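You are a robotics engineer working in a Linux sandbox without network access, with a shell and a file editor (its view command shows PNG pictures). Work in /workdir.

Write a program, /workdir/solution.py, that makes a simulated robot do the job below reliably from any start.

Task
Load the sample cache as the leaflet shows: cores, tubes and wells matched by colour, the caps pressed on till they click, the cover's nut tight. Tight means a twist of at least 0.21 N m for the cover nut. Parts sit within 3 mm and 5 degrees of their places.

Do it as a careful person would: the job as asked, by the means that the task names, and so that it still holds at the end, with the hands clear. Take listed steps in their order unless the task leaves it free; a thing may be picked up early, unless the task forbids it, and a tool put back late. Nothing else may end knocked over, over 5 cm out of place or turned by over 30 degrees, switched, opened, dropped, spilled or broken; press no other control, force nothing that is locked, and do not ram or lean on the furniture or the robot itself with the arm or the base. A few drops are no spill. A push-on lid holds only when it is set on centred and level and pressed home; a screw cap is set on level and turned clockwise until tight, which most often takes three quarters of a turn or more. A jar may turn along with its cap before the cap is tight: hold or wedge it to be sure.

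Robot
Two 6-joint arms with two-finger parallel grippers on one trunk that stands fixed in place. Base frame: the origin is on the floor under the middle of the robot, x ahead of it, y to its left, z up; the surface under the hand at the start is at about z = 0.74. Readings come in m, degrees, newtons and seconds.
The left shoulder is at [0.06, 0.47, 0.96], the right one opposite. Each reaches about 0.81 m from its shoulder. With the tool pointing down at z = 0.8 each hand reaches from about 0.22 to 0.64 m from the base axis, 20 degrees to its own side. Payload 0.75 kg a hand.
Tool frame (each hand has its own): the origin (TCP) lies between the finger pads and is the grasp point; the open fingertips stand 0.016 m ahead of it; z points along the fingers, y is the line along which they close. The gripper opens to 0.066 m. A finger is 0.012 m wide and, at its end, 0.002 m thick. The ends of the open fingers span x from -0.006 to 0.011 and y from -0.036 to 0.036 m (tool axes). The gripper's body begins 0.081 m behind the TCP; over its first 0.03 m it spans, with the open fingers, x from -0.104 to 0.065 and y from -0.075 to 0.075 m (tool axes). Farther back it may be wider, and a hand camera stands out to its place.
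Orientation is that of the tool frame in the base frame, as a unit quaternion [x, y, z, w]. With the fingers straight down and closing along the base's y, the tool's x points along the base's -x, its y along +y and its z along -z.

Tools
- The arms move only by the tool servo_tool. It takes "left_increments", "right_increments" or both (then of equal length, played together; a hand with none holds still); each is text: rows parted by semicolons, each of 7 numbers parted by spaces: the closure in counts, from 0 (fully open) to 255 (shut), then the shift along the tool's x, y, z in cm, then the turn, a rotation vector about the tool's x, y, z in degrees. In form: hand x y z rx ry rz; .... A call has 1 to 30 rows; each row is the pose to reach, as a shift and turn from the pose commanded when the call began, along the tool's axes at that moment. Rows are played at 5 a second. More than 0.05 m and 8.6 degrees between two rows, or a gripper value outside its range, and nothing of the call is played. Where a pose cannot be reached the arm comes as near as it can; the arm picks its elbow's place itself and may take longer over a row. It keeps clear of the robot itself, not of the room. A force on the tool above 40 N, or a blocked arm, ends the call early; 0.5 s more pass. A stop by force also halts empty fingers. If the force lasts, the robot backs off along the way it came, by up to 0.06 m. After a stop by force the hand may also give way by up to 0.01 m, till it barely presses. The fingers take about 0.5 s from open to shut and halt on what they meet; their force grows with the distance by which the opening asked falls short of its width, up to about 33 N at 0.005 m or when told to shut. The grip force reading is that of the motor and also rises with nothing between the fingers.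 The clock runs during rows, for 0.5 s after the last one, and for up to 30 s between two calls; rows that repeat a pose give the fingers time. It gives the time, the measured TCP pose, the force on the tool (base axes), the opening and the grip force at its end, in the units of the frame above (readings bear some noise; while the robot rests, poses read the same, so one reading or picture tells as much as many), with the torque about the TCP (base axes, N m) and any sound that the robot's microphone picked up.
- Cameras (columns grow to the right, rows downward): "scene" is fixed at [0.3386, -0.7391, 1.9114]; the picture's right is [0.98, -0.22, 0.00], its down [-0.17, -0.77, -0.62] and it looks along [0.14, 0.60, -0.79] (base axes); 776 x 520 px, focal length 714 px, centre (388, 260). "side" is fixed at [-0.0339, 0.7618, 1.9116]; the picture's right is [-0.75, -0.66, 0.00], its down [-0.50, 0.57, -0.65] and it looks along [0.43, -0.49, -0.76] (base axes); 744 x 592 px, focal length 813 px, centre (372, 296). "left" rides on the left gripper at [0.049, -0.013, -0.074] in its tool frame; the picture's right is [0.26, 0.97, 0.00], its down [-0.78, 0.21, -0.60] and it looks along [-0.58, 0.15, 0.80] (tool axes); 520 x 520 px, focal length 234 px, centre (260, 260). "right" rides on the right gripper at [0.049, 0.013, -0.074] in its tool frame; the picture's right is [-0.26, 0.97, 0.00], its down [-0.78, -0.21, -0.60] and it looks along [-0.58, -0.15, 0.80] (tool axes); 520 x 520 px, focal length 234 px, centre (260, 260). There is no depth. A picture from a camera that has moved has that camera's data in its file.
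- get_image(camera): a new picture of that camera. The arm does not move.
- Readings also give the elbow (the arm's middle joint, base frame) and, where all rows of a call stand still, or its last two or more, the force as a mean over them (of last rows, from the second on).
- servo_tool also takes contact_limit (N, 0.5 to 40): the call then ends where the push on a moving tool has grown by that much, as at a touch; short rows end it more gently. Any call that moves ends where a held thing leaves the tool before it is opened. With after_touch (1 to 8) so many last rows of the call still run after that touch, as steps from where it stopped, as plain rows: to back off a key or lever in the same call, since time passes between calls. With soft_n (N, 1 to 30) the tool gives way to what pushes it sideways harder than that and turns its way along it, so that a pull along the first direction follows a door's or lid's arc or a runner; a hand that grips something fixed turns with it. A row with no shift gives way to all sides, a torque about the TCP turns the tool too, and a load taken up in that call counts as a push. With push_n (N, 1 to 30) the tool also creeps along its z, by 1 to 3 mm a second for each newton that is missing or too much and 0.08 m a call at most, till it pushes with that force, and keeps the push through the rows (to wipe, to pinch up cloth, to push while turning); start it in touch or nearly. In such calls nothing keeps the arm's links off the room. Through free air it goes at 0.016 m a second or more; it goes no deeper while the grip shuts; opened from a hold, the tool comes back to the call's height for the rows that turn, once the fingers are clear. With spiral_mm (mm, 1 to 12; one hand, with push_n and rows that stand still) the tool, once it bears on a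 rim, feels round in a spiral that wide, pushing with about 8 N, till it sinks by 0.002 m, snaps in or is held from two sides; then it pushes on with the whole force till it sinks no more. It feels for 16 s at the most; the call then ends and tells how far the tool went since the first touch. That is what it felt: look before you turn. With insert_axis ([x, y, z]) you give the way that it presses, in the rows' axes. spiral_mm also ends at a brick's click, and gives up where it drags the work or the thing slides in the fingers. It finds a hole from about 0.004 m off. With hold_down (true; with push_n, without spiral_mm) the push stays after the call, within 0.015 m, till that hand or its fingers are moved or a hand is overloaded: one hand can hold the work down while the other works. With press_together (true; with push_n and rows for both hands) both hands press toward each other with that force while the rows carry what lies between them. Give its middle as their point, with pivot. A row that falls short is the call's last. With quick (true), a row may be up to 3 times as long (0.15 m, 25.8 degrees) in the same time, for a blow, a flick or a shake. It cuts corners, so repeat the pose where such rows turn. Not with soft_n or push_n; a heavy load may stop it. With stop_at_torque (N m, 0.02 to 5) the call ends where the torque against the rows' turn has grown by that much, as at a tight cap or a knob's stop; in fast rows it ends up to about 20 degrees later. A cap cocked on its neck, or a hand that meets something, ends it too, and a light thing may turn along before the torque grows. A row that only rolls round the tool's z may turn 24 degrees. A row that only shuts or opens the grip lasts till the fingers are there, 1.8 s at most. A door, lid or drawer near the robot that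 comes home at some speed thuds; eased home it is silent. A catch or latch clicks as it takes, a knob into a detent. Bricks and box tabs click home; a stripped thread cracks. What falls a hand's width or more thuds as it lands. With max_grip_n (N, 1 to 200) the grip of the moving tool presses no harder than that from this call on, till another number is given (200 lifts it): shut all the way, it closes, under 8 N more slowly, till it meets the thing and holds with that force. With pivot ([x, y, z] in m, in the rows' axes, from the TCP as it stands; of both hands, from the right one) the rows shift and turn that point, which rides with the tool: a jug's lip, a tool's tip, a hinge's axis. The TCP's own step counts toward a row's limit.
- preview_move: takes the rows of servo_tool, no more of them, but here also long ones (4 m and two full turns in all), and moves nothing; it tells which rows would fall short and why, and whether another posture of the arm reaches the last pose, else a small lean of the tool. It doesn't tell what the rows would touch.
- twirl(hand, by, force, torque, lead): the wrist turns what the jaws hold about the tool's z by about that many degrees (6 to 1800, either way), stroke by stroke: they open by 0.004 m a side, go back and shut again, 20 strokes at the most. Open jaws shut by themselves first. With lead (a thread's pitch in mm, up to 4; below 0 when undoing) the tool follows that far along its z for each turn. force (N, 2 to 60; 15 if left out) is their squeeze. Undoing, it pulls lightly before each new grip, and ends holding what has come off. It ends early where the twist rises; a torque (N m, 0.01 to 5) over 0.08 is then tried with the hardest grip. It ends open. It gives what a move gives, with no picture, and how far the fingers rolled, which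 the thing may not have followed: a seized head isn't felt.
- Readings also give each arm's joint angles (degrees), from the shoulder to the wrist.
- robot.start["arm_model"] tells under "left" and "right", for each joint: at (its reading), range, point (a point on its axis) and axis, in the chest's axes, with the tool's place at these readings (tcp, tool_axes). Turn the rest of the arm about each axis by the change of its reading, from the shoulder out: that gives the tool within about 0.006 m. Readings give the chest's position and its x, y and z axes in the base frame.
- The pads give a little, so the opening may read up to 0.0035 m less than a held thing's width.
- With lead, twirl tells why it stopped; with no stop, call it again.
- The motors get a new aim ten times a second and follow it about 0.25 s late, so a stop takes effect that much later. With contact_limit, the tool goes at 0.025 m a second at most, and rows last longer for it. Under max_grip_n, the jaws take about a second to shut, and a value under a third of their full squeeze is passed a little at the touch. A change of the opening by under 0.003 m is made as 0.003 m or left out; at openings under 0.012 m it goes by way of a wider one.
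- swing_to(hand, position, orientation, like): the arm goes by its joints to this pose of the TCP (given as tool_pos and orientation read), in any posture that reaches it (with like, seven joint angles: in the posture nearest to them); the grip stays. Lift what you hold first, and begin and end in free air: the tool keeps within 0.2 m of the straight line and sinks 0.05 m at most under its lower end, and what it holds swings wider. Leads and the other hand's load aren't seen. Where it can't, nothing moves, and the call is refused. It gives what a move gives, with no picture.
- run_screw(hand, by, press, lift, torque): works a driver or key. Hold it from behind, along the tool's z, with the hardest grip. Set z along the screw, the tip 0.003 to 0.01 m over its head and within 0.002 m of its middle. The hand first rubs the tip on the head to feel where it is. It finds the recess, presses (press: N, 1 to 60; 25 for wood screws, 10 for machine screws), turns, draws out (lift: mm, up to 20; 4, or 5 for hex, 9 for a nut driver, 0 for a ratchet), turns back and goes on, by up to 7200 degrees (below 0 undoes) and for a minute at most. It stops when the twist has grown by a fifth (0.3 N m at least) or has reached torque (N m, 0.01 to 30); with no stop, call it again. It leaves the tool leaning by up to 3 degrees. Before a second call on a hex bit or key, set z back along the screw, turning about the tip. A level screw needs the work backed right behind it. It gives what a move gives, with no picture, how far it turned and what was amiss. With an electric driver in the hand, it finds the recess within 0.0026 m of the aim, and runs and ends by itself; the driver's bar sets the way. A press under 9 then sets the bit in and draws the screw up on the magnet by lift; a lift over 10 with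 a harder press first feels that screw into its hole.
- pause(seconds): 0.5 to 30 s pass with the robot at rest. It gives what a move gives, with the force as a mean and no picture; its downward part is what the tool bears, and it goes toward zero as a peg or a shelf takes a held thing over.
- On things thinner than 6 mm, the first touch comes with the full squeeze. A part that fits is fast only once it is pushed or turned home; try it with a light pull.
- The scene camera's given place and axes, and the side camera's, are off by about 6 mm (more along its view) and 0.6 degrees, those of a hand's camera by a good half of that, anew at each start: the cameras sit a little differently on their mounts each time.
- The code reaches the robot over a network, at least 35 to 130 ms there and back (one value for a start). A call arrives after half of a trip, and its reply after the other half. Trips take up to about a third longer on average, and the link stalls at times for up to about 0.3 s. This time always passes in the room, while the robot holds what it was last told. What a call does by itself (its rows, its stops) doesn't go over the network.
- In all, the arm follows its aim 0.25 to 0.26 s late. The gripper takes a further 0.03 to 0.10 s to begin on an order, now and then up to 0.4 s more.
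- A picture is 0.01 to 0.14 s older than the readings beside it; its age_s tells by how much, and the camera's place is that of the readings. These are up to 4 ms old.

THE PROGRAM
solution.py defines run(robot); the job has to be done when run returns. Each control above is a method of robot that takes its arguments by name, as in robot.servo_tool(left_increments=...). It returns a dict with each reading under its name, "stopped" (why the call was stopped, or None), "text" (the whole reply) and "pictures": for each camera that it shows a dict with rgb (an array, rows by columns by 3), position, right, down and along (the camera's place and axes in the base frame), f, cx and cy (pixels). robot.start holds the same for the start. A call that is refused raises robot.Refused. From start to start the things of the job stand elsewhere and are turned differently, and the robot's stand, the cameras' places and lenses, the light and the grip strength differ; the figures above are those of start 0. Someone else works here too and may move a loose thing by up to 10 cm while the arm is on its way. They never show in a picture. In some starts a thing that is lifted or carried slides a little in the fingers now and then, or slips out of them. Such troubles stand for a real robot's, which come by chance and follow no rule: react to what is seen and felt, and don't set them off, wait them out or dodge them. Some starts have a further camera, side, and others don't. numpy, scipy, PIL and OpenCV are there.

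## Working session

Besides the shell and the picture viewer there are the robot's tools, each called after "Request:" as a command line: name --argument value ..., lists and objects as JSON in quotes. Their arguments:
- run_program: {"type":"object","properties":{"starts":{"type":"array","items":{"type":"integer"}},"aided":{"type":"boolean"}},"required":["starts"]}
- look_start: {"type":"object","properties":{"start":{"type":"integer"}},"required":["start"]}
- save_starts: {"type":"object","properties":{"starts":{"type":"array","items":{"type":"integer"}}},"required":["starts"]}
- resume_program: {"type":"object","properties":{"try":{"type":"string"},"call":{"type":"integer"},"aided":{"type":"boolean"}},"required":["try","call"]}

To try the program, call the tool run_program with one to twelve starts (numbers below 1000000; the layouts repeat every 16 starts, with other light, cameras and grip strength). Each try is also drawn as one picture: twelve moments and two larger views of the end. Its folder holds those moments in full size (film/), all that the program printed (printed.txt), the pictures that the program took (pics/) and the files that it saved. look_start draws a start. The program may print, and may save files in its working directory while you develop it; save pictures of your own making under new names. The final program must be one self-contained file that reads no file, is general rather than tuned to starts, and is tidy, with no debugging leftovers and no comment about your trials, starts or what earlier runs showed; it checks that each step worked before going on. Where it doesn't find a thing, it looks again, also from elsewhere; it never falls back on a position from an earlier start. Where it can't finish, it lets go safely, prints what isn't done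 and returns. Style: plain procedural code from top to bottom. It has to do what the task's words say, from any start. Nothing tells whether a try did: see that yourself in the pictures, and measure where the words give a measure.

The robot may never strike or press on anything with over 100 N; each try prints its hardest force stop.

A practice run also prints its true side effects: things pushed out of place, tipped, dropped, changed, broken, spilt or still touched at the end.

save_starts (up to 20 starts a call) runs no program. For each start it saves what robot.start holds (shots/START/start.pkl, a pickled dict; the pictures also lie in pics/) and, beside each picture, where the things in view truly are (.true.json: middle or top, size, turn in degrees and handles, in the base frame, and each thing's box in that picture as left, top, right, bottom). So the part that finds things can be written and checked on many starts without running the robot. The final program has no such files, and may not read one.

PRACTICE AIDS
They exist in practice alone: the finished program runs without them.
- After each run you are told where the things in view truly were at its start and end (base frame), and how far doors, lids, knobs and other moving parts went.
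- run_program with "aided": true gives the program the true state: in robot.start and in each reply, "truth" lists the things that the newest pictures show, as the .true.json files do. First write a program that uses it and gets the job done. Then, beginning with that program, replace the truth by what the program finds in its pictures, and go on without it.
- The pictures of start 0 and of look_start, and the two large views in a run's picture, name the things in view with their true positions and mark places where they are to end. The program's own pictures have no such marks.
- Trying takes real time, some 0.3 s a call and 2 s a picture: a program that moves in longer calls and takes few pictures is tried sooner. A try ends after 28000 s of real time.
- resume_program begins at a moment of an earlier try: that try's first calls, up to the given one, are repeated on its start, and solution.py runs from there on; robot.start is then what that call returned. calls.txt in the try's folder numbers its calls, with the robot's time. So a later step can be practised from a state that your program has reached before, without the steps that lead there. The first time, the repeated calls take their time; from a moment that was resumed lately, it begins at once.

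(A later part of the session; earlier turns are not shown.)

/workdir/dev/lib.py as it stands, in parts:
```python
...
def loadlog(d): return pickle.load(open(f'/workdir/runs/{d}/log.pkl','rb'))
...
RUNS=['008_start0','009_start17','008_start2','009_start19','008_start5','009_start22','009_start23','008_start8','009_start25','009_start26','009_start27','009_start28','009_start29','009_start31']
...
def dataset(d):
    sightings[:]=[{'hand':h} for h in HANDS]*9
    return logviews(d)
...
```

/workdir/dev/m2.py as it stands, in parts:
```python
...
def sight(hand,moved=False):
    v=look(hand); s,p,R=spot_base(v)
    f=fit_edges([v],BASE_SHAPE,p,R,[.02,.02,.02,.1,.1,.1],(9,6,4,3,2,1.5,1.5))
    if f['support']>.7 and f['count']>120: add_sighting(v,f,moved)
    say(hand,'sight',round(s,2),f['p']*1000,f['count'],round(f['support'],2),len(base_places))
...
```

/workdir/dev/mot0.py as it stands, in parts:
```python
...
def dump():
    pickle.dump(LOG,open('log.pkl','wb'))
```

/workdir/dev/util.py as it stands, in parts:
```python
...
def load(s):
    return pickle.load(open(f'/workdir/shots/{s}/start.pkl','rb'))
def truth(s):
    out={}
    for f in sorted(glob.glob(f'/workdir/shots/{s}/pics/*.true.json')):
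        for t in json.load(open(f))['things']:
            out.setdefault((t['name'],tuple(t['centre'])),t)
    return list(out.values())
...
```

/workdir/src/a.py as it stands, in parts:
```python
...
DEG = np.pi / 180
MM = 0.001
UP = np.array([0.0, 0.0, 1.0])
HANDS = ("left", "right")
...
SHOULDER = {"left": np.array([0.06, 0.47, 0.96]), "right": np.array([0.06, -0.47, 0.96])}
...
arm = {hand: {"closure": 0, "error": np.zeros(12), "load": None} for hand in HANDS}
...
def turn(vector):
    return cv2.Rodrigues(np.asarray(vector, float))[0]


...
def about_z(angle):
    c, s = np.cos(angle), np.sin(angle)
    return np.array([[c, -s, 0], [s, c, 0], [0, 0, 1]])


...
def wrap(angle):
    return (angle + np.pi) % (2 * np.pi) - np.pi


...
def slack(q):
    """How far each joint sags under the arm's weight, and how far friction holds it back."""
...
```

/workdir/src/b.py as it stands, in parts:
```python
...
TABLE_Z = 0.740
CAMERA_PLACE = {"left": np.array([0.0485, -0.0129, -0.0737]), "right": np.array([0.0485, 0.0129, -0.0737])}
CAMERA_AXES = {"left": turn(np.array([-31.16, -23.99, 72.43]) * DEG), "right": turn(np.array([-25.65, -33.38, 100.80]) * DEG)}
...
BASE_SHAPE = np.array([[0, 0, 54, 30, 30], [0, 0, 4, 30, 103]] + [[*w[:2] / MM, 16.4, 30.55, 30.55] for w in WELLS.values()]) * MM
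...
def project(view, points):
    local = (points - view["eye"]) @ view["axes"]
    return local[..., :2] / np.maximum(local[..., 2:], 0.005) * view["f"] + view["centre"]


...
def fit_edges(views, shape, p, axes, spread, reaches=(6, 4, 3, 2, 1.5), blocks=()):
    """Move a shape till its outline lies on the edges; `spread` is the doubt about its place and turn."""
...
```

```bash
cd /workdir; cat dev/dbg.py dev/m2.py dev/lib.py dev/util.py
```

```text
# ======== development harness
import pickle, time, traceback
np.set_printoptions(precision=2, suppress=True, linewidth=200)
LOG = []
OUT = open('out.txt', 'w')
def say(*a):
    print(*a, file=OUT, flush=True)
class Spy:
    def __init__(s, robot):
        s.robot = robot; s.start = robot.start; s.Refused = robot.Refused; s.n = 0; s.t0 = time.time()
    def __getattr__(s, name):
        def call(**kw):
            r = getattr(s.robot, name)(**kw); s.n += 1
            q = {k: v for k, v in r.items() if k != 'pictures'}
            q['pictures'] = {c: {k: v for k, v in P.items() if k != 'rgb'} for c, P in r.get('pictures', {}).items()}
            LOG.append((s.n, name, kw, q, {h: {k: (v.copy() if isinstance(v, np.ndarray) else v) for k, v in arm[h].items() if k in ('q', 'aim', 'error', 'opening', 'closure')} for h in HANDS}))
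            if r.get('stopped'): say('  !', s.n, name, r['stopped'][:200])
            extra = [l for l in r['text'].split('\n') if l and not l.startswith(('time', 'left_', 'right_', 'chest', 'left joints', 'right joints', 'stop'))]
            if extra and name != 'get_image': say('  >', s.n, name, extra)
            return r
        return call
def true(name):
    r = link['robot'].get_image(camera='scene')
    return [t for t in r['truth'] if t['name'] == name]
def run(robot):
    link['robot'] = Spy(robot); note(robot.start)
    try:
        main()
    except Exception:
        say(traceback.format_exc()); print(traceback.format_exc()[-600:])
    finally:
        pickle.dump((LOG, {h: arm[h]['error'] for h in HANDS}, base_places, link.get('keep')), open('log.pkl', 'wb'))
        say('calls', link['robot'].n, 'real', round(time.time() - link['robot'].t0))
def gaze(hand,point,dh,lean,s,roll=0):
    R=tool_axes(heading_to(hand,point)+dh*DEG,lean*DEG)@about_z(roll*DEG); return solve(hand,point-s*R[:,2],R)
def vant(hand,eye,heading,lean):
    side=1 if hand=='left' else -1
    R=tool_axes(side*heading*DEG,lean*DEG); return solve(hand,np.array(eye)*[1,side,1]-R@CAMERA_PLACE[hand],R)
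def sight(hand,moved=False):
    v=look(hand); s,p,R=spot_base(v)
    f=fit_edges([v],BASE_SHAPE,p,R,[.02,.02,.02,.1,.1,.1],(9,6,4,3,2,1.5,1.5))
    if f['support']>.7 and f['count']>120: add_sighting(v,f,moved)
    say(hand,'sight',round(s,2),f['p']*1000,f['count'],round(f['support'],2),len(base_places))
def park(hand):
    p=np.array([.27,.36 if hand=='left' else -.36,1.0]); swing(hand,solve(hand,p,tool_axes(heading_to(hand,p),0)),False)
def show(tag,h,r):
    s=arm[h]; say(tag,pose(h)[0]*1000,s['q']/DEG,(s['aim']-s['q']+slack(s['q'])[0])/DEG,np.r_[r[h+'_wrist_force'],r[h+'_moment']])
SURVEY=[((.26,.20,1.05),-10,8),((.28,.02,1.05),0,14),((.38,0,.99),-5,35),((.37,.11,1.0),0,30),((.48,.22,.99),-18,18),((.36,.25,1.0),0,28),((.50,.39,.99),-30,14),((.36,.39,1.0),-12,27)]
K=np.array([80,260,280,170,170,170.])
def hold_axes(h,p):
    r=np.linalg.norm((p-SHOULDER[h])[:2]); return tool_axes(heading_to(h,p),np.interp(r,[.60,.73],[25,45])*DEG)
def main():
    park('right'); park('left')
    for h in ('right','left'):
        for e,hd,l in SURVEY:
            q=vant(h,e,hd,l); swing(h,q); say('  err',(arm[h]['q']-q)/DEG,(np.array(LOG[-1][3][h+'_tool_pos'])-LOG[-2][3][h+'_tool_pos'])*1000); sight(h)
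        if h=='right': park(h)
    h='left'
    for attempt in range(4):
        b=base_pose()[0]
        if np.linalg.norm(b[:2]-[.34,-.005])<.02: break
        for k in range(2):
            b=base_pose()[0]; p=b+.06*UP; R=hold_axes(h,p)
            swing(h,solve(h,p-.16*R[:,2],R)); sight(h)
            if np.linalg.norm(b-base_pose()[0])<.005: break
        line(h,p-.09*R[:,2],R); sight(h); b=base_pose()[0]; p=b+.06*UP; R=hold_axes(h,p)
        line(h,p+.002*R[:,2],R,.01); r=set_fingers(h,255); show('grip',h,r); say(r['left_grip_width'])
        way=[p,np.array([min(.40,p[0]),p[1]+(.01 if p[0]>.5 else 0),p[2]]),np.array([.34,-.005,p[2]])]; extra=0
        for a,b in zip(way,way[1:]):
            if np.linalg.norm(b-a)<.003: continue
            n=int(np.linalg.norm(b-a)/.03)+1; u=unit(b-a)
            for i in range(1,n+1):
                pd=a+(b-a)*i/n; R=hold_axes(h,pd); qd=solve(h,pd+.002*R[:,2],R); _,_,ax,pt=chain(h,qd); J=np.cross(ax,pd-pt)
                s,fr=slack(qd); r=play(h,[qd-s+fr*np.sign(qd-arm[h]['q'])+J@(u*13)/K+[extra,0,0,0,0,0]]*2,step=.008)
                extra+=.6*(qd-arm[h]['q'])[0]; say('   off',(pose(h)[0]-pose(h,qd)[0])*1000,round(extra/DEG,2),r['left_grip_width'],r['left_wrist_force'])
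                if r['stopped']: break
            if r['stopped']: break
        q=arm[h]['q']; r=play(h,[q-slack(q)[0]]*2,step=.008); set_fingers(h,0); p,R=pose(h); line(h,p-.11*R[:,2],R); sight(h,True)
        q=gaze(h,base_pose()[0]+.03*UP,0,20,.17); swing(h,q); sight(h)
    for h in HANDS:
        side=1 if h=='left' else -1
        for dh,lean,roll,s in ((0,0,0,.14),(50,30,0,.16),(0,15,-90,.15),(0,30,-155,.15),(0,55,0,.18),(-50,30,0,.16),(0,15,140,.15)):
            q=gaze(h,base_pose()[0]+.03*UP,dh*side,lean,s,roll*side)
            if q is not None: swing(h,q); sight(h)
        sc=np.r_[[DEG]*6,[MM]*3,[DEG]*3]; i=12*HANDS.index(h)
        say(h,arm[h]['error']/sc,np.sqrt(np.diag(link['doubt']))[i:i+12]/sc)
        swing(h,vant(h,(.36,.25,1.0),0,28))
        T=[t for t in link['robot'].get_image(camera='scene')['truth'] if any(k in t['name'] for k in ('tube','sandstone','basalt','olivine','seal','nut','cache cover','spacer'))]
        for t in sorted(T,key=lambda t:t['centre'][1]):
            c=np.array(t['centre'])
            if (c[1]>.1)!=(h=='left'): continue
            c[2]=max(c[2],.775)
            for lean in (20,30,40,50):
                q=gaze(h,c,0,lean,.085/np.cos(lean*DEG))
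                if q is not None and pose(h,q)[0][0]<.60: swing(h,q); look(h); break
        swing(h,vant(h,(.36,.25,1.05),0,28),False); park(h)
import pickle,sys,time,glob,json
for _n in sorted(glob.glob('/workdir/src/[a-y].py')): exec(compile(open(_n).read(),_n,'exec'))
sys.path.insert(0,'/workdir/dev'); from plot import grid as gridim, plot
np.set_printoptions(precision=2,suppress=True,linewidth=200)
def loadlog(d): return pickle.load(open(f'/workdir/runs/{d}/log.pkl','rb'))
def logviews(d,hand=None):
    L,err,bp,keep=loadlog(d)
    for h in HANDS: arm[h]['error']=err[h]
    base_places[:]=bp; out=[]; files={c:sorted(glob.glob(f'/workdir/runs/{d}/pics/*_{c}.png'),key=lambda f:int(f.split('/')[-1].split('_')[0]))[1:] for c in HANDS}
    for n,name,kw,r,a in L:
        for c,P in r['pictures'].items():
            if c in HANDS and (hand is None or c==hand):
                fn=[files[c].pop(0)]
                if not fn: continue
                P=dict(P,rgb=cv2.imread(fn[0])[...,::-1].copy())
                for h in HANDS: arm[h].update(q=a[h]['q'],opening=a[h]['opening'])
                v=make_view(c,P); v.update(n=n,arms=a,truth=r.get('truth')); out.append(v)
    return out
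def bgr(v): return np.clip(v['rgb'],0,255).astype(np.uint8)[...,::-1].copy()
from util import truth
RUNS=['008_start0','009_start17','008_start2','009_start19','008_start5','009_start22','009_start23','008_start8','009_start25','009_start26','009_start27','009_start28','009_start29','009_start31']
NAMES={'red tube':'red tube','green tube':'green tube','black tube':'black tube','red sandstone core':'red core','green olivine core':'green core','black basalt core':'black core','seal cap':'cap','brass spacer':'spacer','cache cover':'cover','cover nut':'nut'}
def parts_true(d):
    s=int(d.split('start')[1])%16
    return [dict(t,kind=NAMES[t['name']],c=np.array(t['centre'])) for t in truth(s) if t['name'] in NAMES]
def dataset(d):
    sightings[:]=[{'hand':h} for h in HANDS]*9
    return logviews(d)
def crop(v,c,half,size=150):
    u=project(v,c); r=half/np.linalg.norm(c-v['eye'])*v['f']; k=size/(2*r)
    M=np.array([[k,0,size/2-k*u[0]],[0,k,size/2-k*u[1]]]); return cv2.warpAffine(bgr(v),M,(size,size),flags=cv2.INTER_CUBIC),M
def nearest(V,c,n=1):
    W=[v for v in V if sample(v['free'],project(v,c)[None])[0]>.9]; return sorted(W,key=lambda v:np.linalg.norm(v['eye']-c))[:n]
import pickle, json, glob, os, numpy as np, cv2
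def load(s):
    return pickle.load(open(f'/workdir/shots/{s}/start.pkl','rb'))
def truth(s):
    out={}
    for f in sorted(glob.glob(f'/workdir/shots/{s}/pics/*.true.json')):
        for t in json.load(open(f))['things']:
            out.setdefault((t['name'],tuple(t['centre'])),t)
    return list(out.values())
def save(name,rgb):
    cv2.imwrite('/workdir/v/'+name,cv2.cvtColor(rgb,cv2.COLOR_RGB2BGR))
def up(rgb,k): return cv2.resize(rgb,None,fx=k,fy=k,interpolation=cv2.INTER_CUBIC)
```

View /workdir/start0/pics/000_scene.png

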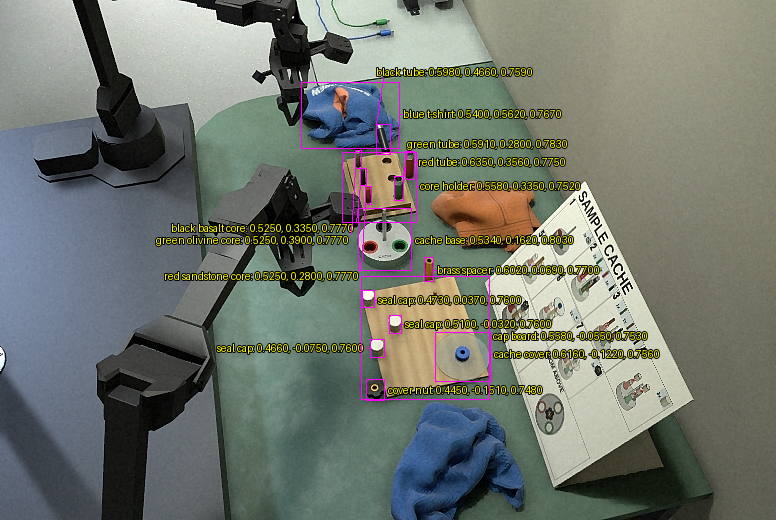

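```bash
cd /workdir; ls runs/009_start19 runs/009_start19/pics | head -40; python3 -c "
exec(open('dev/lib.py').read())
for t in truth(0): print({k:v for k,v in t.items() if k not in ('box',)})
"; ls v | head -80
```

```text
runs/009_start19:
calls.txt
film
film.png
log.pkl
out.txt
pics
printed.txt
solution.py

runs/009_start19/pics:
000_left.json
000_left.png
000_right.json
000_right.png
000_scene.json
000_scene.png
000_side.json
000_side.png
006_right.json
006_right.png
009_right.json
009_right.png
013_right.json
013_right.png
016_right.json
016_right.png
020_right.json
020_right.png
023_right.json
023_right.png
027_right.json
027_right.png
030_right.json
030_right.png
035_left.json
035_left.png
039_left.json
039_left.png
042_left.json
{'name': 'cache base', 'centre': [0.534, 0.162, 0.803], 'size': [0.108, 0.108, 0.125], 'yaw': -10.0, 'tilt': 0, 'foot_top_z': [0.74, 0.865]}
{'name': 'black tube', 'centre': [0.598, 0.466, 0.759], 'size': [0.02, 0.02, 0.07], 'yaw': -54.0, 'tilt': 73, 'foot_top_z': [0.738, 0.78]}
{'name': 'black basalt core', 'centre': [0.525, 0.335, 0.777], 'size': [0.012, 0.012, 0.058], 'yaw': 90.0, 'tilt': 0, 'foot_top_z': [0.748, 0.806]}
{'name': 'red tube', 'centre': [0.635, 0.356, 0.775], 'size': [0.02, 0.02, 0.07], 'yaw': 93.0, 'tilt': 0, 'foot_top_z': [0.74, 0.81]}
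{'name': 'red sandstone core', 'centre': [0.525, 0.28, 0.777], 'size': [0.012, 0.012, 0.058], 'yaw': 90.0, 'tilt': 0, 'foot_top_z': [0.748, 0.806]}
{'name': 'green tube', 'centre': [0.591, 0.28, 0.783], 'size': [0.02, 0.02, 0.07], 'yaw': 90.0, 'tilt': 0, 'foot_top_z': [0.748, 0.818]}
{'name': 'green olivine core', 'centre': [0.525, 0.39, 0.777], 'size': [0.012, 0.012, 0.058], 'yaw': 90.0, 'tilt': 0, 'foot_top_z': [0.748, 0.806]}
{'name': 'brass spacer', 'centre': [0.602, 0.069, 0.77], 'size': [0.016, 0.016, 0.061], 'yaw': 2.0, 'tilt': 0, 'foot_top_z': [0.74, 0.801]}
{'name': 'cache cover', 'centre': [0.616, -0.122, 0.756], 'size': [0.1, 0.1, 0.017], 'yaw': 1.0, 'tilt': 0, 'foot_top_z': [0.748, 0.765]}
{'name': 'seal cap', 'centre': [0.473, 0.037, 0.76], 'size': [0.024, 0.024, 0.024], 'yaw': -137.0, 'tilt': 0, 'foot_top_z': [0.748, 0.772]}
{'name': 'seal cap', 'centre': [0.51, -0.032, 0.76], 'size': [0.024, 0.024, 0.024], 'yaw': -177.0, 'tilt': 0, 'foot_top_z': [0.748, 0.772]}
{'name': 'seal cap', 'centre': [0.466, -0.075, 0.76], 'size': [0.024, 0.024, 0.024], 'yaw': 107.0, 'tilt': 0, 'foot_top_z': [0.748, 0.772]}
{'name': 'cover nut', 'centre': [0.445, -0.151, 0.748], 'size': [0.033, 0.031, 0.016], 'yaw': -85.0, 'tilt': 0, 'foot_top_z': [0.74, 0.756]}
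{'name': 'core holder', 'centre': [0.558, 0.335, 0.752], 'size': [0.18, 0.13, 0.024], 'yaw': -90.0, 'tilt': 0, 'foot_top_z': [0.74, 0.764]}
{'name': 'cap board', 'centre': [0.558, -0.055, 0.753], 'size': [0.23, 0.19, 0.026], 'yaw': -90.0, 'tilt': 0, 'foot_top_z': [0.74, 0.766]}
{'name': 'blue t-shirt', 'centre': [0.54, 0.562, 0.767], 'corners': [[0.43, 0.541, 0.742], [0.598, 0.453, 0.741], [0.633, 0.61, 0.742], [0.497, 0.672, 0.759]], 'top_z': 0.832, 'own_corners': [[0.643, 0.514, 0.742], [0.543, 0.624, 0.741], [0.543, 0.603, 0.76], [0.576, 0.482, 0.741]], 'lies_open': 0.21, 'neck': [0.472, 0.583, 0.745]}
a.png
leaf.png
scenes0.png
scenes1.png
scenes2.png
scenes3.png
sides.png
```

View /workdir/v/leaf.png

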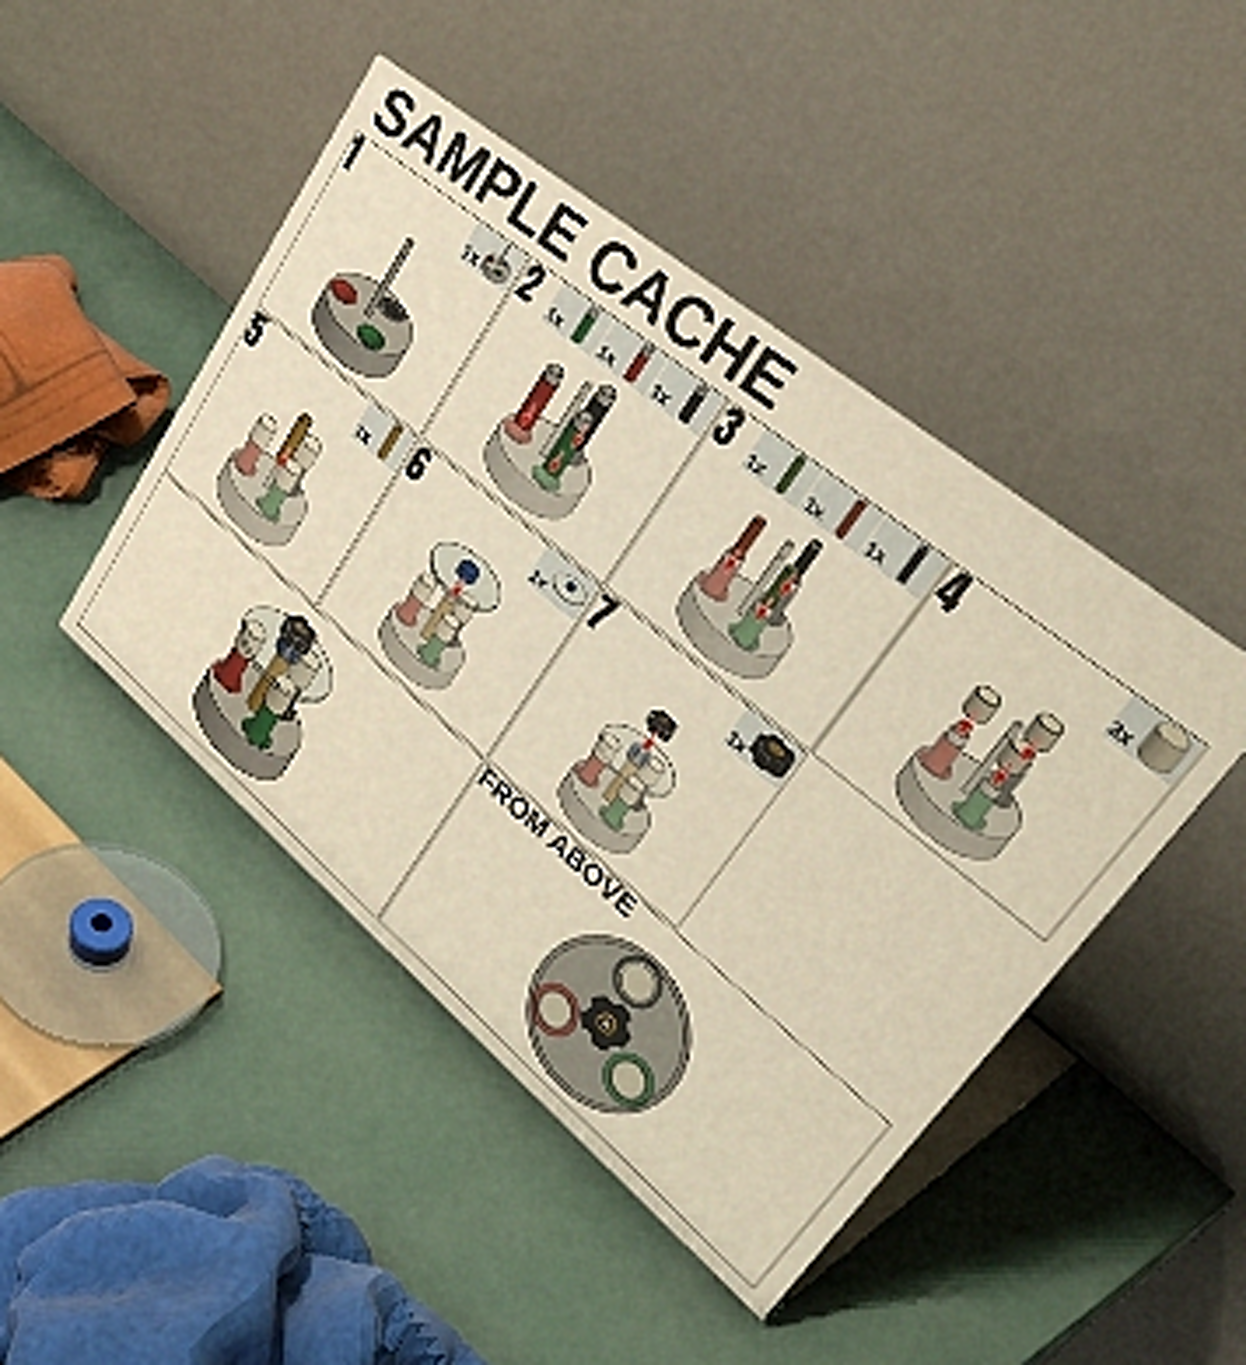

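```bash
cd /workdir; cat > dev/t4.py <<'E'
exec(open('/workdir/dev/lib.py').read())
for d in RUNS:
    s=int(d.split('start')[1]); L,err,bp,keep=loadlog(d)
    a=[t for t in truth(s) if t['name']=='cache base'][0]; b=[t for t in truth(s%16) if t['name']=='cache base'][0]
    tr=[t for n,name,kw,r,_ in L if r.get('truth') for t in r['truth'] if t['name']=='cache base']
    print(d,a['centre'],a['yaw'],b['centre'],b['yaw'],bp[0]*[1000,1000,1/DEG],tr[0]['centre'] if tr else None, L[0][3]['chest position'])
E
python3 dev/t4.py
```

```text
008_start0 [0.534, 0.162, 0.803] -10.0 [0.534, 0.162, 0.803] -10.0 [ 530.6   162.22 -159.96] None [0.0001, -0.0002, 0.9599]
009_start17 [0.531, 0.057, 0.803] 107.0 [0.531, 0.057, 0.803] 107.0 [531.69  56.29 -43.03] [0.531, 0.057, 0.803] [-0.0, 0.0, 0.9601]
008_start2 [0.538, 0.102, 0.803] 98.0 [0.538, 0.102, 0.803] 98.0 [543.49  99.77 -52.13] None [-0.0, 0.0001, 0.9601]
009_start19 [0.524, 0.144, 0.803] -89.0 [0.524, 0.144, 0.803] -89.0 [517.87 138.47 120.28] [0.524, 0.144, 0.803] [-0.0, -0.0, 0.9599]
008_start5 [0.582, 0.048, 0.803] 107.0 [0.582, 0.048, 0.803] 107.0 [575.08  44.25 -43.23] None [0.0, 0.0, 0.9602]
009_start22 [0.598, 0.048, 0.803] -81.0 [0.598, 0.048, 0.803] -81.0 [600.22  44.55 128.74] [0.598, 0.048, 0.803] [0.0, -0.0001, 0.9601]
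009_start23 [0.59, 0.069, 0.803] -89.0 [0.59, 0.069, 0.803] -89.0 [595.3   71.28 121.27] [0.59, 0.069, 0.803] [0.0001, 0.0, 0.96]
008_start8 [0.604, 0.066, 0.803] -89.0 [0.604, 0.066, 0.803] -89.0 [599.35  75.64 121.54] None [-0.0, 0.0001, 0.96]
009_start25 [0.556, -0.06, 0.803] -89.0 [0.556, -0.06, 0.803] -89.0 [558.49 -59.45 121.08] [0.556, -0.06, 0.803] [-0.0001, 0.0, 0.96]
009_start26 [0.582, 0.044, 0.803] -93.0 [0.582, 0.044, 0.803] -93.0 [586.98  41.09 116.53] [0.582, 0.044, 0.803] [-0.0001, 0.0001, 0.9602]
009_start27 [0.554, 0.045, 0.803] -97.0 [0.554, 0.045, 0.803] -97.0 [554.21  40.14 112.18] [0.554, 0.045, 0.803] [-0.0, -0.0002, 0.96]
009_start28 [0.508, 0.096, 0.803] -86.0 [0.508, 0.096, 0.803] -86.0 [504.04  96.05 124.5 ] [0.508, 0.096, 0.803] [-0.0001, 0.0, 0.9601]
009_start29 [0.562, 0.045, 0.803] -87.0 [0.562, 0.045, 0.803] -87.0 [560.42  51.26 124.14] [0.562, 0.045, 0.803] [0.0001, -0.0, 0.9599]
009_start31 [0.58, 0.065, 0.803] 97.0 [0.58, 0.065, 0.803] 97.0 [581.35  62.63 -53.72] [0.58, 0.065, 0.803] [-0.0001, 0.0001, 0.96]
```

```bash
cd /workdir; cat > dev/t5.py <<'E'
exec(open('/workdir/dev/lib.py').read())
out={}
for d in RUNS:
    V=dataset(d); S=[]; bp=[b.copy() for b in base_places]
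    for v in V:
        best=None
        for i,b in enumerate(bp):
            p=np.r_[b[:2],TABLE_Z]
            u=project(v,p+.03*UP)
            if np.abs(u-260).max()>300: continue
            try: f=fit_edges([v],BASE_SHAPE,p,about_z(b[2]),[.01,.01,.01,.05,.05,.05],(6,4,3,2,1.5,1.5))
            except Exception as e: continue
            if f['support']>.75 and f['count']>150: best=(i,f)
        if best is None: continue
        i,fit=best
        to_camera=np.kron(np.eye(2),v['axes'].T)
        doubt=to_camera@np.linalg.inv(fit['information']+np.eye(6))@to_camera.T
        S.append(dict(hand=v['hand'],q=v['q'],p=(fit['p']-v['eye'])@v['axes'],turn=v['axes'].T@fit['axes'],doubt=doubt,place=i,n=v['n'],aim=v['arms'][v['hand']]['aim']))
    s=int(d.split('start')[1]); a=[t for t in truth(s) if t['name']=='cache base'][0]
    out[d]=dict(S=S,bp=bp,err={h:arm[h]['error'] for h in HANDS},true=a)
    print(d,len(V),len(S),[sum(s['place']==i and s['hand']==h for s in S) for i in range(len(bp)) for h in HANDS],flush=True)
pickle.dump(out,open('dev/sight.pkl','wb'))
E
time python3 dev/t5.py
```

```text
008_start0 34 27 [11, 1, 8, 7]
009_start17 46 25 [7, 2, 9, 7]
008_start2 28 19 [9, 1, 7, 2]
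009_start19 46 27 [9, 1, 9, 8]
008_start5 33 24 [8, 2, 1, 0, 7, 6]
009_start22 46 25 [7, 2, 9, 7]
009_start23 46 26 [8, 2, 9, 7]
008_start8 34 25 [8, 2, 8, 7]
009_start25 46 25 [4, 5, 9, 7]
009_start26 46 25 [7, 2, 9, 7]
009_start27 46 25 [7, 2, 9, 7]
009_start28 46 24 [7, 1, 9, 7]
009_start29 46 25 [7, 2, 9, 7]
009_start31 46 26 [7, 2, 9, 8]
real	0m17.966s
user	0m17.281s
sys	0m0.676s
```

```bash
cd /workdir; cat > dev/t6.py <<'E'
exec(open('/workdir/dev/lib.py').read())
from scipy.optimize import least_squares
D=pickle.load(open('dev/sight.pkl','rb'))
def rot(axis,a):
    c,s=np.cos(a),np.sin(a); o=np.zeros_like(a); l=o+1
    m={'x':[[l,o,o],[o,c,-s],[o,s,c]],'y':[[c,o,s],[o,l,o],[-s,o,c]],'z':[[c,-s,o],[s,c,o],[o,o,l]]}[axis]
    return np.moveaxis(np.array(m),-1,0)
GROUPS=dict(off=np.array([1.5,.8,.8,3,2,2.5])*DEG,cam=np.r_[[3.5*MM]*3,[.35*DEG]*3],shift=np.array([5,5,3])*MM,tilt=np.array([.5,.5])*DEG,length=np.array([2,2,2])*MM,
  sag=np.array([.7,.7,2,2])*DEG,gain=np.full(6,.01),back=np.full(6,.3*DEG),skew=np.full(4,.3*DEG),fric=np.full(6,.3*DEG))
def cams(hand,Q,W,F,P):
    g=lambda k:P.get(k,np.zeros(len(GROUPS[k])))
    q=Q+g('off')+g('gain')*(Q-[0,0,1.5,0,1.2,0])+g('back')*np.sign(W)+g('fric')*F; q[:,1:5]+=g('sag')*W[:,1:5]
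    sk=g('skew'); X=lambda a:turn([a,0,0])
    waist=turn(np.r_[g('tilt'),0])@rot('z',q[:,0])@X(sk[0]); upper=waist@rot('y',q[:,1]); fore=upper@X(sk[1])@rot('y',q[:,2]); tool=fore@X(sk[2])@rot('z',q[:,3])@rot('y',q[:,4])@X(sk[3])@rot('z',q[:,5])
    L=g('length'); p=SHOULDER[hand]+g('shift')+upper@[.06,0,.3+L[0]]+(.3+L[1])*fore[:,:,2]+(.2+L[2])*tool[:,:,2]
    c=g('cam'); return p+tool@(CAMERA_PLACE[hand]+c[:3]),tool@turn(c[3:])@CAMERA_AXES[hand]
def weight(q): return slack(q)[0]/DEG/np.array([1,1.17,.85,4,2,1])
def fit(d,groups,usetrue,spread=np.r_[[0.25*MM]*3,[0.1*DEG]*3]):
    E=D[d]; H={}
    for h in HANDS:
        S=[s for s in E['S'] if s['hand']==h]
        H[h]=dict(Q=np.array([s['q'] for s in S]),W=np.array([weight(s['q']) for s in S]),F=np.array([np.sign(s['aim']-s['q']+slack(s['q'])[0]) for s in S]),p=np.array([s['p'] for s in S]),T=np.array([s['turn'] for s in S]),pl=np.array([s['place'] for s in S]),
          wh=np.array([np.linalg.cholesky(np.linalg.inv(s['doubt']+np.diag(spread**2))).T for s in S]))
    sig=np.concatenate([GROUPS[k] for k in groups]); n=len(sig)
    def unpack(x):
        P={};i=0
        for k in groups: P[k]=x[i:i+len(GROUPS[k])]*GROUPS[k]; i+=len(GROUPS[k])
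        return P
    bp0=np.array(E['bp'])
    def res(x,raw=False):
        B=bp0+x[2*n:].reshape(-1,3)*[.003,.003,.01]; out=[x[:2*n]]; RR=[]
        for i,h in enumerate(HANDS):
            A=H[h]; eye,ax=cams(h,A['Q'],A['W'],A['F'],unpack(x[i*n:i*n+n])); b=B[A['pl']]
            e1=eye+np.einsum('nij,nj->ni',ax,A['p'])-np.c_[b[:,:2],np.full(len(b),TABLE_Z)]
            e2=Rotation.from_matrix(ax@A['T']@rot('z',-b[:,2])).as_rotvec(); RR.append(np.c_[e1/MM,e2/DEG])
            e=np.c_[np.einsum('ni,nij->nj',e1,ax),np.einsum('ni,nij->nj',e2,ax)]
            out.append(np.einsum('nij,nj->ni',A['wh'],e).ravel())
        t=E['true']; dt=np.r_[(B[0,:2]-t['centre'][:2])/MM,wrap(B[0,2]-(t['yaw']+210)*DEG)/DEG]
        if raw: return dt,np.vstack(RR)
        if usetrue: out.append(dt/[.4,.4,.4])
        return np.concatenate(out)
    r=least_squares(res,np.zeros(2*n+bp0.size),method='lm')
    ev=2*r.cost+np.linalg.slogdet(r.jac.T@r.jac)[1]
    return ev,2*r.cost,res(r.x,True),[unpack(r.x[i*n:i*n+n]) for i in range(2)]
if __name__=='__main__':
  for extra in ([],['shift'],['tilt'],['length'],['sag'],['gain'],['back'],['skew'],['fric']):
    for ut in (0,1):
        R=[fit(d,['off','cam']+extra,ut) for d in RUNS]
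        print(extra,ut,'ev',round(np.mean([r[0] for r in R]),1),'chi',round(np.mean([r[1] for r in R]),1),'dt',np.sqrt(np.mean([r[2][0]**2 for r in R],0)),'res',np.sqrt(np.mean(np.vstack([r[2][1] for r in R])**2,0)),flush=True)
E
time python3 dev/t6.py
```

```text
[] 0 ev 355.3 chi 168.3 dt [4.08 4.14 0.54] res [0.4  0.42 0.51 0.29 0.29 0.19]
[] 1 ev 476.1 chi 287.8 dt [2.38 2.25 0.38] res [0.45 0.5  0.56 0.29 0.3  0.2 ]
['shift'] 0 ev 338.0 chi 140.8 dt [4.1  3.65 0.52] res [0.36 0.42 0.46 0.27 0.29 0.17]
['shift'] 1 ev 350.3 chi 143.3 dt [0.05 0.02 0.24] res [0.36 0.42 0.46 0.27 0.29 0.17]
['tilt'] 0 ev 339.4 chi 139.1 dt [4.16 4.21 0.55] res [0.37 0.4  0.43 0.27 0.27 0.18]
['tilt'] 1 ev 449.9 chi 248.1 dt [2.24 1.9  0.41] res [0.42 0.45 0.52 0.28 0.3  0.2 ]
['length'] 0 ev 345.3 chi 145.0 dt [4.26 4.19 0.54] res [0.39 0.45 0.48 0.27 0.28 0.18]
['length'] 1 ev 426.6 chi 224.0 dt [1.76 1.22 0.34] res [0.51 0.55 0.52 0.28 0.29 0.2 ]
['sag'] 0 ev 354.4 chi 149.6 dt [4.1  4.03 0.53] res [0.38 0.37 0.46 0.28 0.28 0.19]
['sag'] 1 ev 446.2 chi 239.7 dt [1.92 1.62 0.37] res [0.47 0.45 0.5  0.28 0.29 0.2 ]
['gain'] 0 ev 378.7 chi 142.6 dt [4.4  4.14 0.54] res [0.39 0.39 0.47 0.27 0.27 0.18]
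['gain'] 1 ev 441.8 chi 202.9 dt [1.63 0.64 0.35] res [0.46 0.45 0.51 0.28 0.29 0.21]
['back'] 0 ev 365.3 chi 163.7 dt [4.08 4.16 0.54] res [0.39 0.4  0.51 0.28 0.28 0.19]
['back'] 1 ev 481.6 chi 278.6 dt [2.33 2.12 0.37] res [0.45 0.49 0.56 0.29 0.3  0.2 ]
['skew'] 0 ev 359.0 chi 148.5 dt [3.96 4.03 0.54] res [0.38 0.39 0.51 0.27 0.27 0.18]
['skew'] 1 ev 459.6 chi 247.4 dt [2.08 1.91 0.36] res [0.43 0.49 0.55 0.28 0.28 0.19]
['fric'] 0 ev 400.2 chi 145.0 dt [3.9  3.95 0.54] res [0.36 0.39 0.45 0.28 0.28 0.19]
['fric'] 1 ev 488.9 chi 231.9 dt [1.87 1.7  0.38] res [0.44 0.47 0.5  0.29 0.29 0.2 ]
real	0m42.908s
user	0m43.001s
sys	0m0.076s
```

```bash
cd /workdir; cat > dev/t7.py <<'E'
__name__='x'; exec(open('/workdir/dev/t6.py').read())
for extra in (['shift'],['shift','tilt'],['shift','sag'],['shift','length'],['shift','tilt','sag']):
    R=[fit(d,['off','cam']+extra,1) for d in RUNS]
    print(extra,'ev',round(np.mean([r[0] for r in R]),1),'chi',round(np.mean([r[1] for r in R]),1),'res',np.sqrt(np.mean(np.vstack([r[2][1] for r in R])**2,0)),flush=True)
    if extra==['shift']:
        for d,r in zip(RUNS,R): print(d,r[3][0]['shift']/MM,r[3][1]['shift']/MM, r[3][0]['off']/DEG, r[3][1]['off']/DEG)
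    for k in ['off','cam']+extra:
        X=np.array([[r[3][i][k] for i in range(2)] for r in R])/(MM if k in('shift','length') else DEG if k!='cam' else np.r_[[MM]*3,[DEG]*3])
        print('  ',k,'mean',X.mean(0).ravel(),'sd',X.std(0).mean(0))
E
time python3 dev/t7.py
```

```text
['shift'] ev 350.3 chi 143.3 res [0.36 0.42 0.46 0.27 0.29 0.17]
008_start0 [ 3.91  0.42 -1.86] [ 0.58  1.25 -2.89] [ 0.84 -0.01 -0.15 -2.27  1.61  0.85] [ 1.53  0.08  0.1  -4.23 -0.51  0.59]
009_start17 [-1.06  0.18 -1.22] [-0.41  0.27 -2.45] [-0.13  0.06  0.01  0.27 -0.51  2.58] [-0.26 -0.27  0.13  0.42  0.16  1.43]
008_start2 [-6.17  1.4  -1.12] [-2.39 -1.94 -0.06] [-0.53  0.12  0.05  1.02 -2.24  3.66] [-1.15 -0.14  0.02  3.42 -0.22  0.23]
009_start19 [ 3.99  3.34 -0.64] [10.4  -0.42 -2.75] [ 0.33 -0.32  0.32 -2.04  0.54  1.27] [-0.3  -0.12  0.08  0.48  3.93  0.18]
008_start5 [ 5.73  3.54 -1.58] [ 9.83 -0.29 -3.09] [ 0.37  0.07 -0.23 -2.12  1.32 -2.43] [-0.22  0.45 -0.3   0.27  3.54 -3.06]
009_start22 [-3.87  0.88 -1.3 ] [-0.83  2.4  -2.47] [ 0.29  0.16 -0.27 -1.04 -1.05  0.69] [ 0.61  0.11 -0.12 -2.18 -0.01  2.57]
009_start23 [-4.01  0.77 -2.46] [-5.85 -4.25 -1.17] [ 0.57  0.09 -0.21 -1.78 -0.91  0.62] [-1.53 -0.28 -0.01  4.8  -1.6  -2.14]
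008_start8 [ 8.86 -3.62 -0.67] [-1.22 -4.28 -1.65] [ 0.61 -0.    0.29 -0.65  2.76 -3.16] [ 0.46 -0.15  0.1  -0.08 -1.55 -2.  ]
009_start25 [-2.44 -2.01 -1.65] [-2.97  0.78 -3.12] [-1.51  0.49 -0.56  4.28 -0.26 -3.09] [ 0.12 -0.02 -0.01 -0.59 -0.92  2.19]
009_start26 [-7.38  0.61 -2.26] [-1.61 -0.99 -1.24] [-0.4   0.41 -0.52  0.87 -1.43  1.33] [-0.25 -0.23 -0.18  0.93  0.3  -4.35]
009_start27 [-3.35  2.59 -1.45] [ 4.81 -2.8  -1.71] [ 0.77 -0.2   0.13 -2.75 -1.09 -0.35] [-0.84 -0.35  0.56  2.95  0.88 -3.12]
009_start28 [ 5.85  2.73 -0.71] [ 1.93 -0.53 -2.06] [ 0.79 -0.1   0.19 -2.9   1.44 -1.44] [ 0.17 -0.04 -0.04 -0.43  0.89  3.4 ]
009_start29 [ 6.04 -0.83 -0.18] [-4.   -0.8  -0.01] [-0.36  0.11  0.14  1.12  1.57  0.63] [-0.29  0.02  0.07  1.12 -1.4   0.03]
009_start31 [-3.62 -0.96 -2.13] [ 1.29  0.12 -1.58] [-0.03  0.15 -0.13  0.53 -0.7   1.42] [ 0.89  0.03  0.03 -2.31  0.09 -4.65]
   off mean [ 0.12  0.07 -0.07 -0.53  0.08  0.18 -0.07 -0.06  0.03  0.33  0.26 -0.62] sd [0.71 0.2  0.23 2.11 1.51 2.24]
   cam mean [ 0.12 -0.51 -1.17 -0.1  -0.    0.01  0.11  0.12 -1.16 -0.13  0.11 -0.01] sd [2.66 1.53 3.21 0.26 0.19 0.04]
   shift mean [ 0.18  0.65 -1.37  0.68 -0.82 -1.87] sd [4.87 1.92 0.81]
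['shift', 'tilt'] ev 335.5 chi 115.6 res [0.35 0.39 0.4  0.25 0.28 0.17]
   off mean [ 0.11  0.15 -0.07 -0.54  0.06  0.17 -0.08 -0.01  0.03  0.32  0.26 -0.63] sd [0.71 0.25 0.22 2.1  1.51 2.25]
   cam mean [ 0.09 -0.49 -1.21 -0.1   0.01  0.01  0.12  0.2  -1.11 -0.11  0.11 -0.01] sd [2.68 1.55 3.21 0.25 0.21 0.04]
   shift mean [ 0.15  0.69 -1.17  0.71 -0.89 -2.08] sd [4.89 2.02 0.78]
   tilt mean [-0.01 -0.06  0.08 -0.01] sd [0.18 0.19]
['shift', 'sag'] ev 358.4 chi 136.3 res [0.36 0.38 0.44 0.26 0.29 0.17]
   off mean [ 0.12  0.06  0.06 -0.54  0.01  0.18 -0.07 -0.05  0.04  0.33  0.24 -0.62] sd [0.7  0.31 0.25 2.11 1.49 2.24]
   cam mean [ 0.1  -0.54 -0.81 -0.11  0.01  0.01  0.14  0.15 -0.92 -0.12  0.11 -0.01] sd [2.66 1.54 3.16 0.26 0.19 0.04]
   shift mean [-0.01  0.75 -0.78  0.56 -0.88 -1.68] sd [4.63 1.87 1.11]
   sag mean [ 0.03 -0.2  -0.27  0.51 -0.02  0.01  0.11  0.26] sd [0.11 0.34 0.56 0.53]
['shift', 'length'] ev 354.9 chi 138.0 res [0.38 0.43 0.46 0.27 0.29 0.17]
   off mean [ 0.12  0.08 -0.04 -0.54  0.04  0.18 -0.08 -0.07  0.05  0.33  0.23 -0.62] sd [0.7  0.22 0.22 2.11 1.5  2.25]
   cam mean [ 0.08 -0.52 -0.84 -0.11  0.    0.01  0.1   0.14 -0.91 -0.12  0.11 -0.01] sd [2.66 1.53 2.43 0.25 0.19 0.04]
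   shift mean [ 0.17  0.58 -0.71  0.76 -0.63 -1.45] sd [4.56 2.   1.19]
   length mean [-0.45  0.18 -0.28 -0.48  0.03 -0.3 ] sd [0.54 0.65 0.79]
['shift', 'tilt', 'sag'] ev 345.2 chi 110.8 res [0.34 0.36 0.39 0.24 0.27 0.17]
   off mean [ 0.11  0.07  0.06 -0.54  0.01  0.17 -0.08  0.11  0.02  0.32  0.23 -0.64] sd [0.71 0.24 0.24 2.1  1.48 2.25]
   cam mean [ 0.07 -0.53 -0.84 -0.11  0.01  0.01  0.13  0.23 -0.77 -0.1   0.1  -0.01] sd [2.68 1.57 3.16 0.25 0.21 0.04]
   shift mean [ 0.01  0.73 -0.67  0.44 -1.1  -1.54] sd [4.66 1.96 1.02]
   tilt mean [ 0.01 -0.04  0.1  -0.02] sd [0.19 0.18]
   sag mean [ 0.04 -0.2  -0.29  0.52 -0.06 -0.02  0.36  0.18] sd [0.09 0.22 0.62 0.56]
real	0m12.940s
user	0m13.045s
sys	0m0.084s
```

```bash
cd /workdir; cat > dev/t8.py <<'E'
__name__='x'; exec(open('/workdir/dev/t6.py').read())
GROUPS.update(pos=np.array([1.5,.8,.8,3,2])*DEG,rad=np.array([5*MM]),z=np.array([2*MM]),xy=np.array([5,5])*MM,wr=np.array([3,2])*DEG)
base_cams=cams
def cams(hand,Q,W,F,P):
    g=lambda k:P.get(k,np.zeros(len(GROUPS[k])))
    eye,ax=base_cams(hand,Q,W,F,P)
    def tcp(q):
        waist=rot('z',q[:,0]); upper=waist@rot('y',q[:,1]); fore=upper@rot('y',q[:,2]); tool=fore@rot('z',q[:,3])@rot('y',q[:,4])
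        return upper@[.06,0,.3]+.3*fore[:,:,2]+.2*tool[:,:,2]
    q=Q+g('off'); d=np.r_[g('pos'),0]+np.r_[0,0,0,g('wr'),0]
    eye=eye+tcp(q+d)-tcp(q)+g('rad')*rot('z',q[:,0])[:,:,0]+g('z')*UP+np.r_[g('xy'),0]
    return eye,ax
for extra in (['shift'],['pos'],['rad','z'],['wr'],['wr','z'],['xy'],['shift','tilt'],['rad','z','tilt'],['shift','pos'],['shift','wr','tilt']):
    R=[fit(d,['off','cam']+extra,1) for d in RUNS]
    print(extra,'ev',round(np.mean([r[0] for r in R]),1),'chi',round(np.mean([r[1] for r in R]),1),'res',np.sqrt(np.mean(np.vstack([r[2][1] for r in R])**2,0)),flush=True)
E
time python3 dev/t8.py
```

```text
['shift'] ev 350.3 chi 143.3 res [0.36 0.42 0.46 0.27 0.29 0.17]
['pos'] ev 474.2 chi 246.1 res [0.45 0.51 0.53 0.25 0.27 0.19]
['rad', 'z'] ev 427.4 chi 226.3 res [0.48 0.53 0.48 0.27 0.29 0.2 ]
['wr'] ev 470.7 chi 259.9 res [0.46 0.51 0.54 0.25 0.28 0.21]
['wr', 'z'] ev 462.9 chi 248.5 res [0.46 0.51 0.5  0.25 0.28 0.21]
['xy'] ev 357.7 chi 156.2 res [0.37 0.41 0.5  0.28 0.29 0.18]
['shift', 'tilt'] ev 335.5 chi 115.6 res [0.35 0.39 0.4  0.25 0.28 0.17]
['rad', 'z', 'tilt'] ev 394.6 chi 180.4 res [0.43 0.46 0.44 0.25 0.29 0.2 ]
['shift', 'pos'] ev 370.2 chi 125.2 res [0.37 0.42 0.45 0.24 0.27 0.17]
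['shift', 'wr', 'tilt'] ev 350.7 chi 110.8 res [0.36 0.4  0.39 0.24 0.27 0.17]
real	0m36.074s
user	0m36.396s
sys	0m0.068s
```

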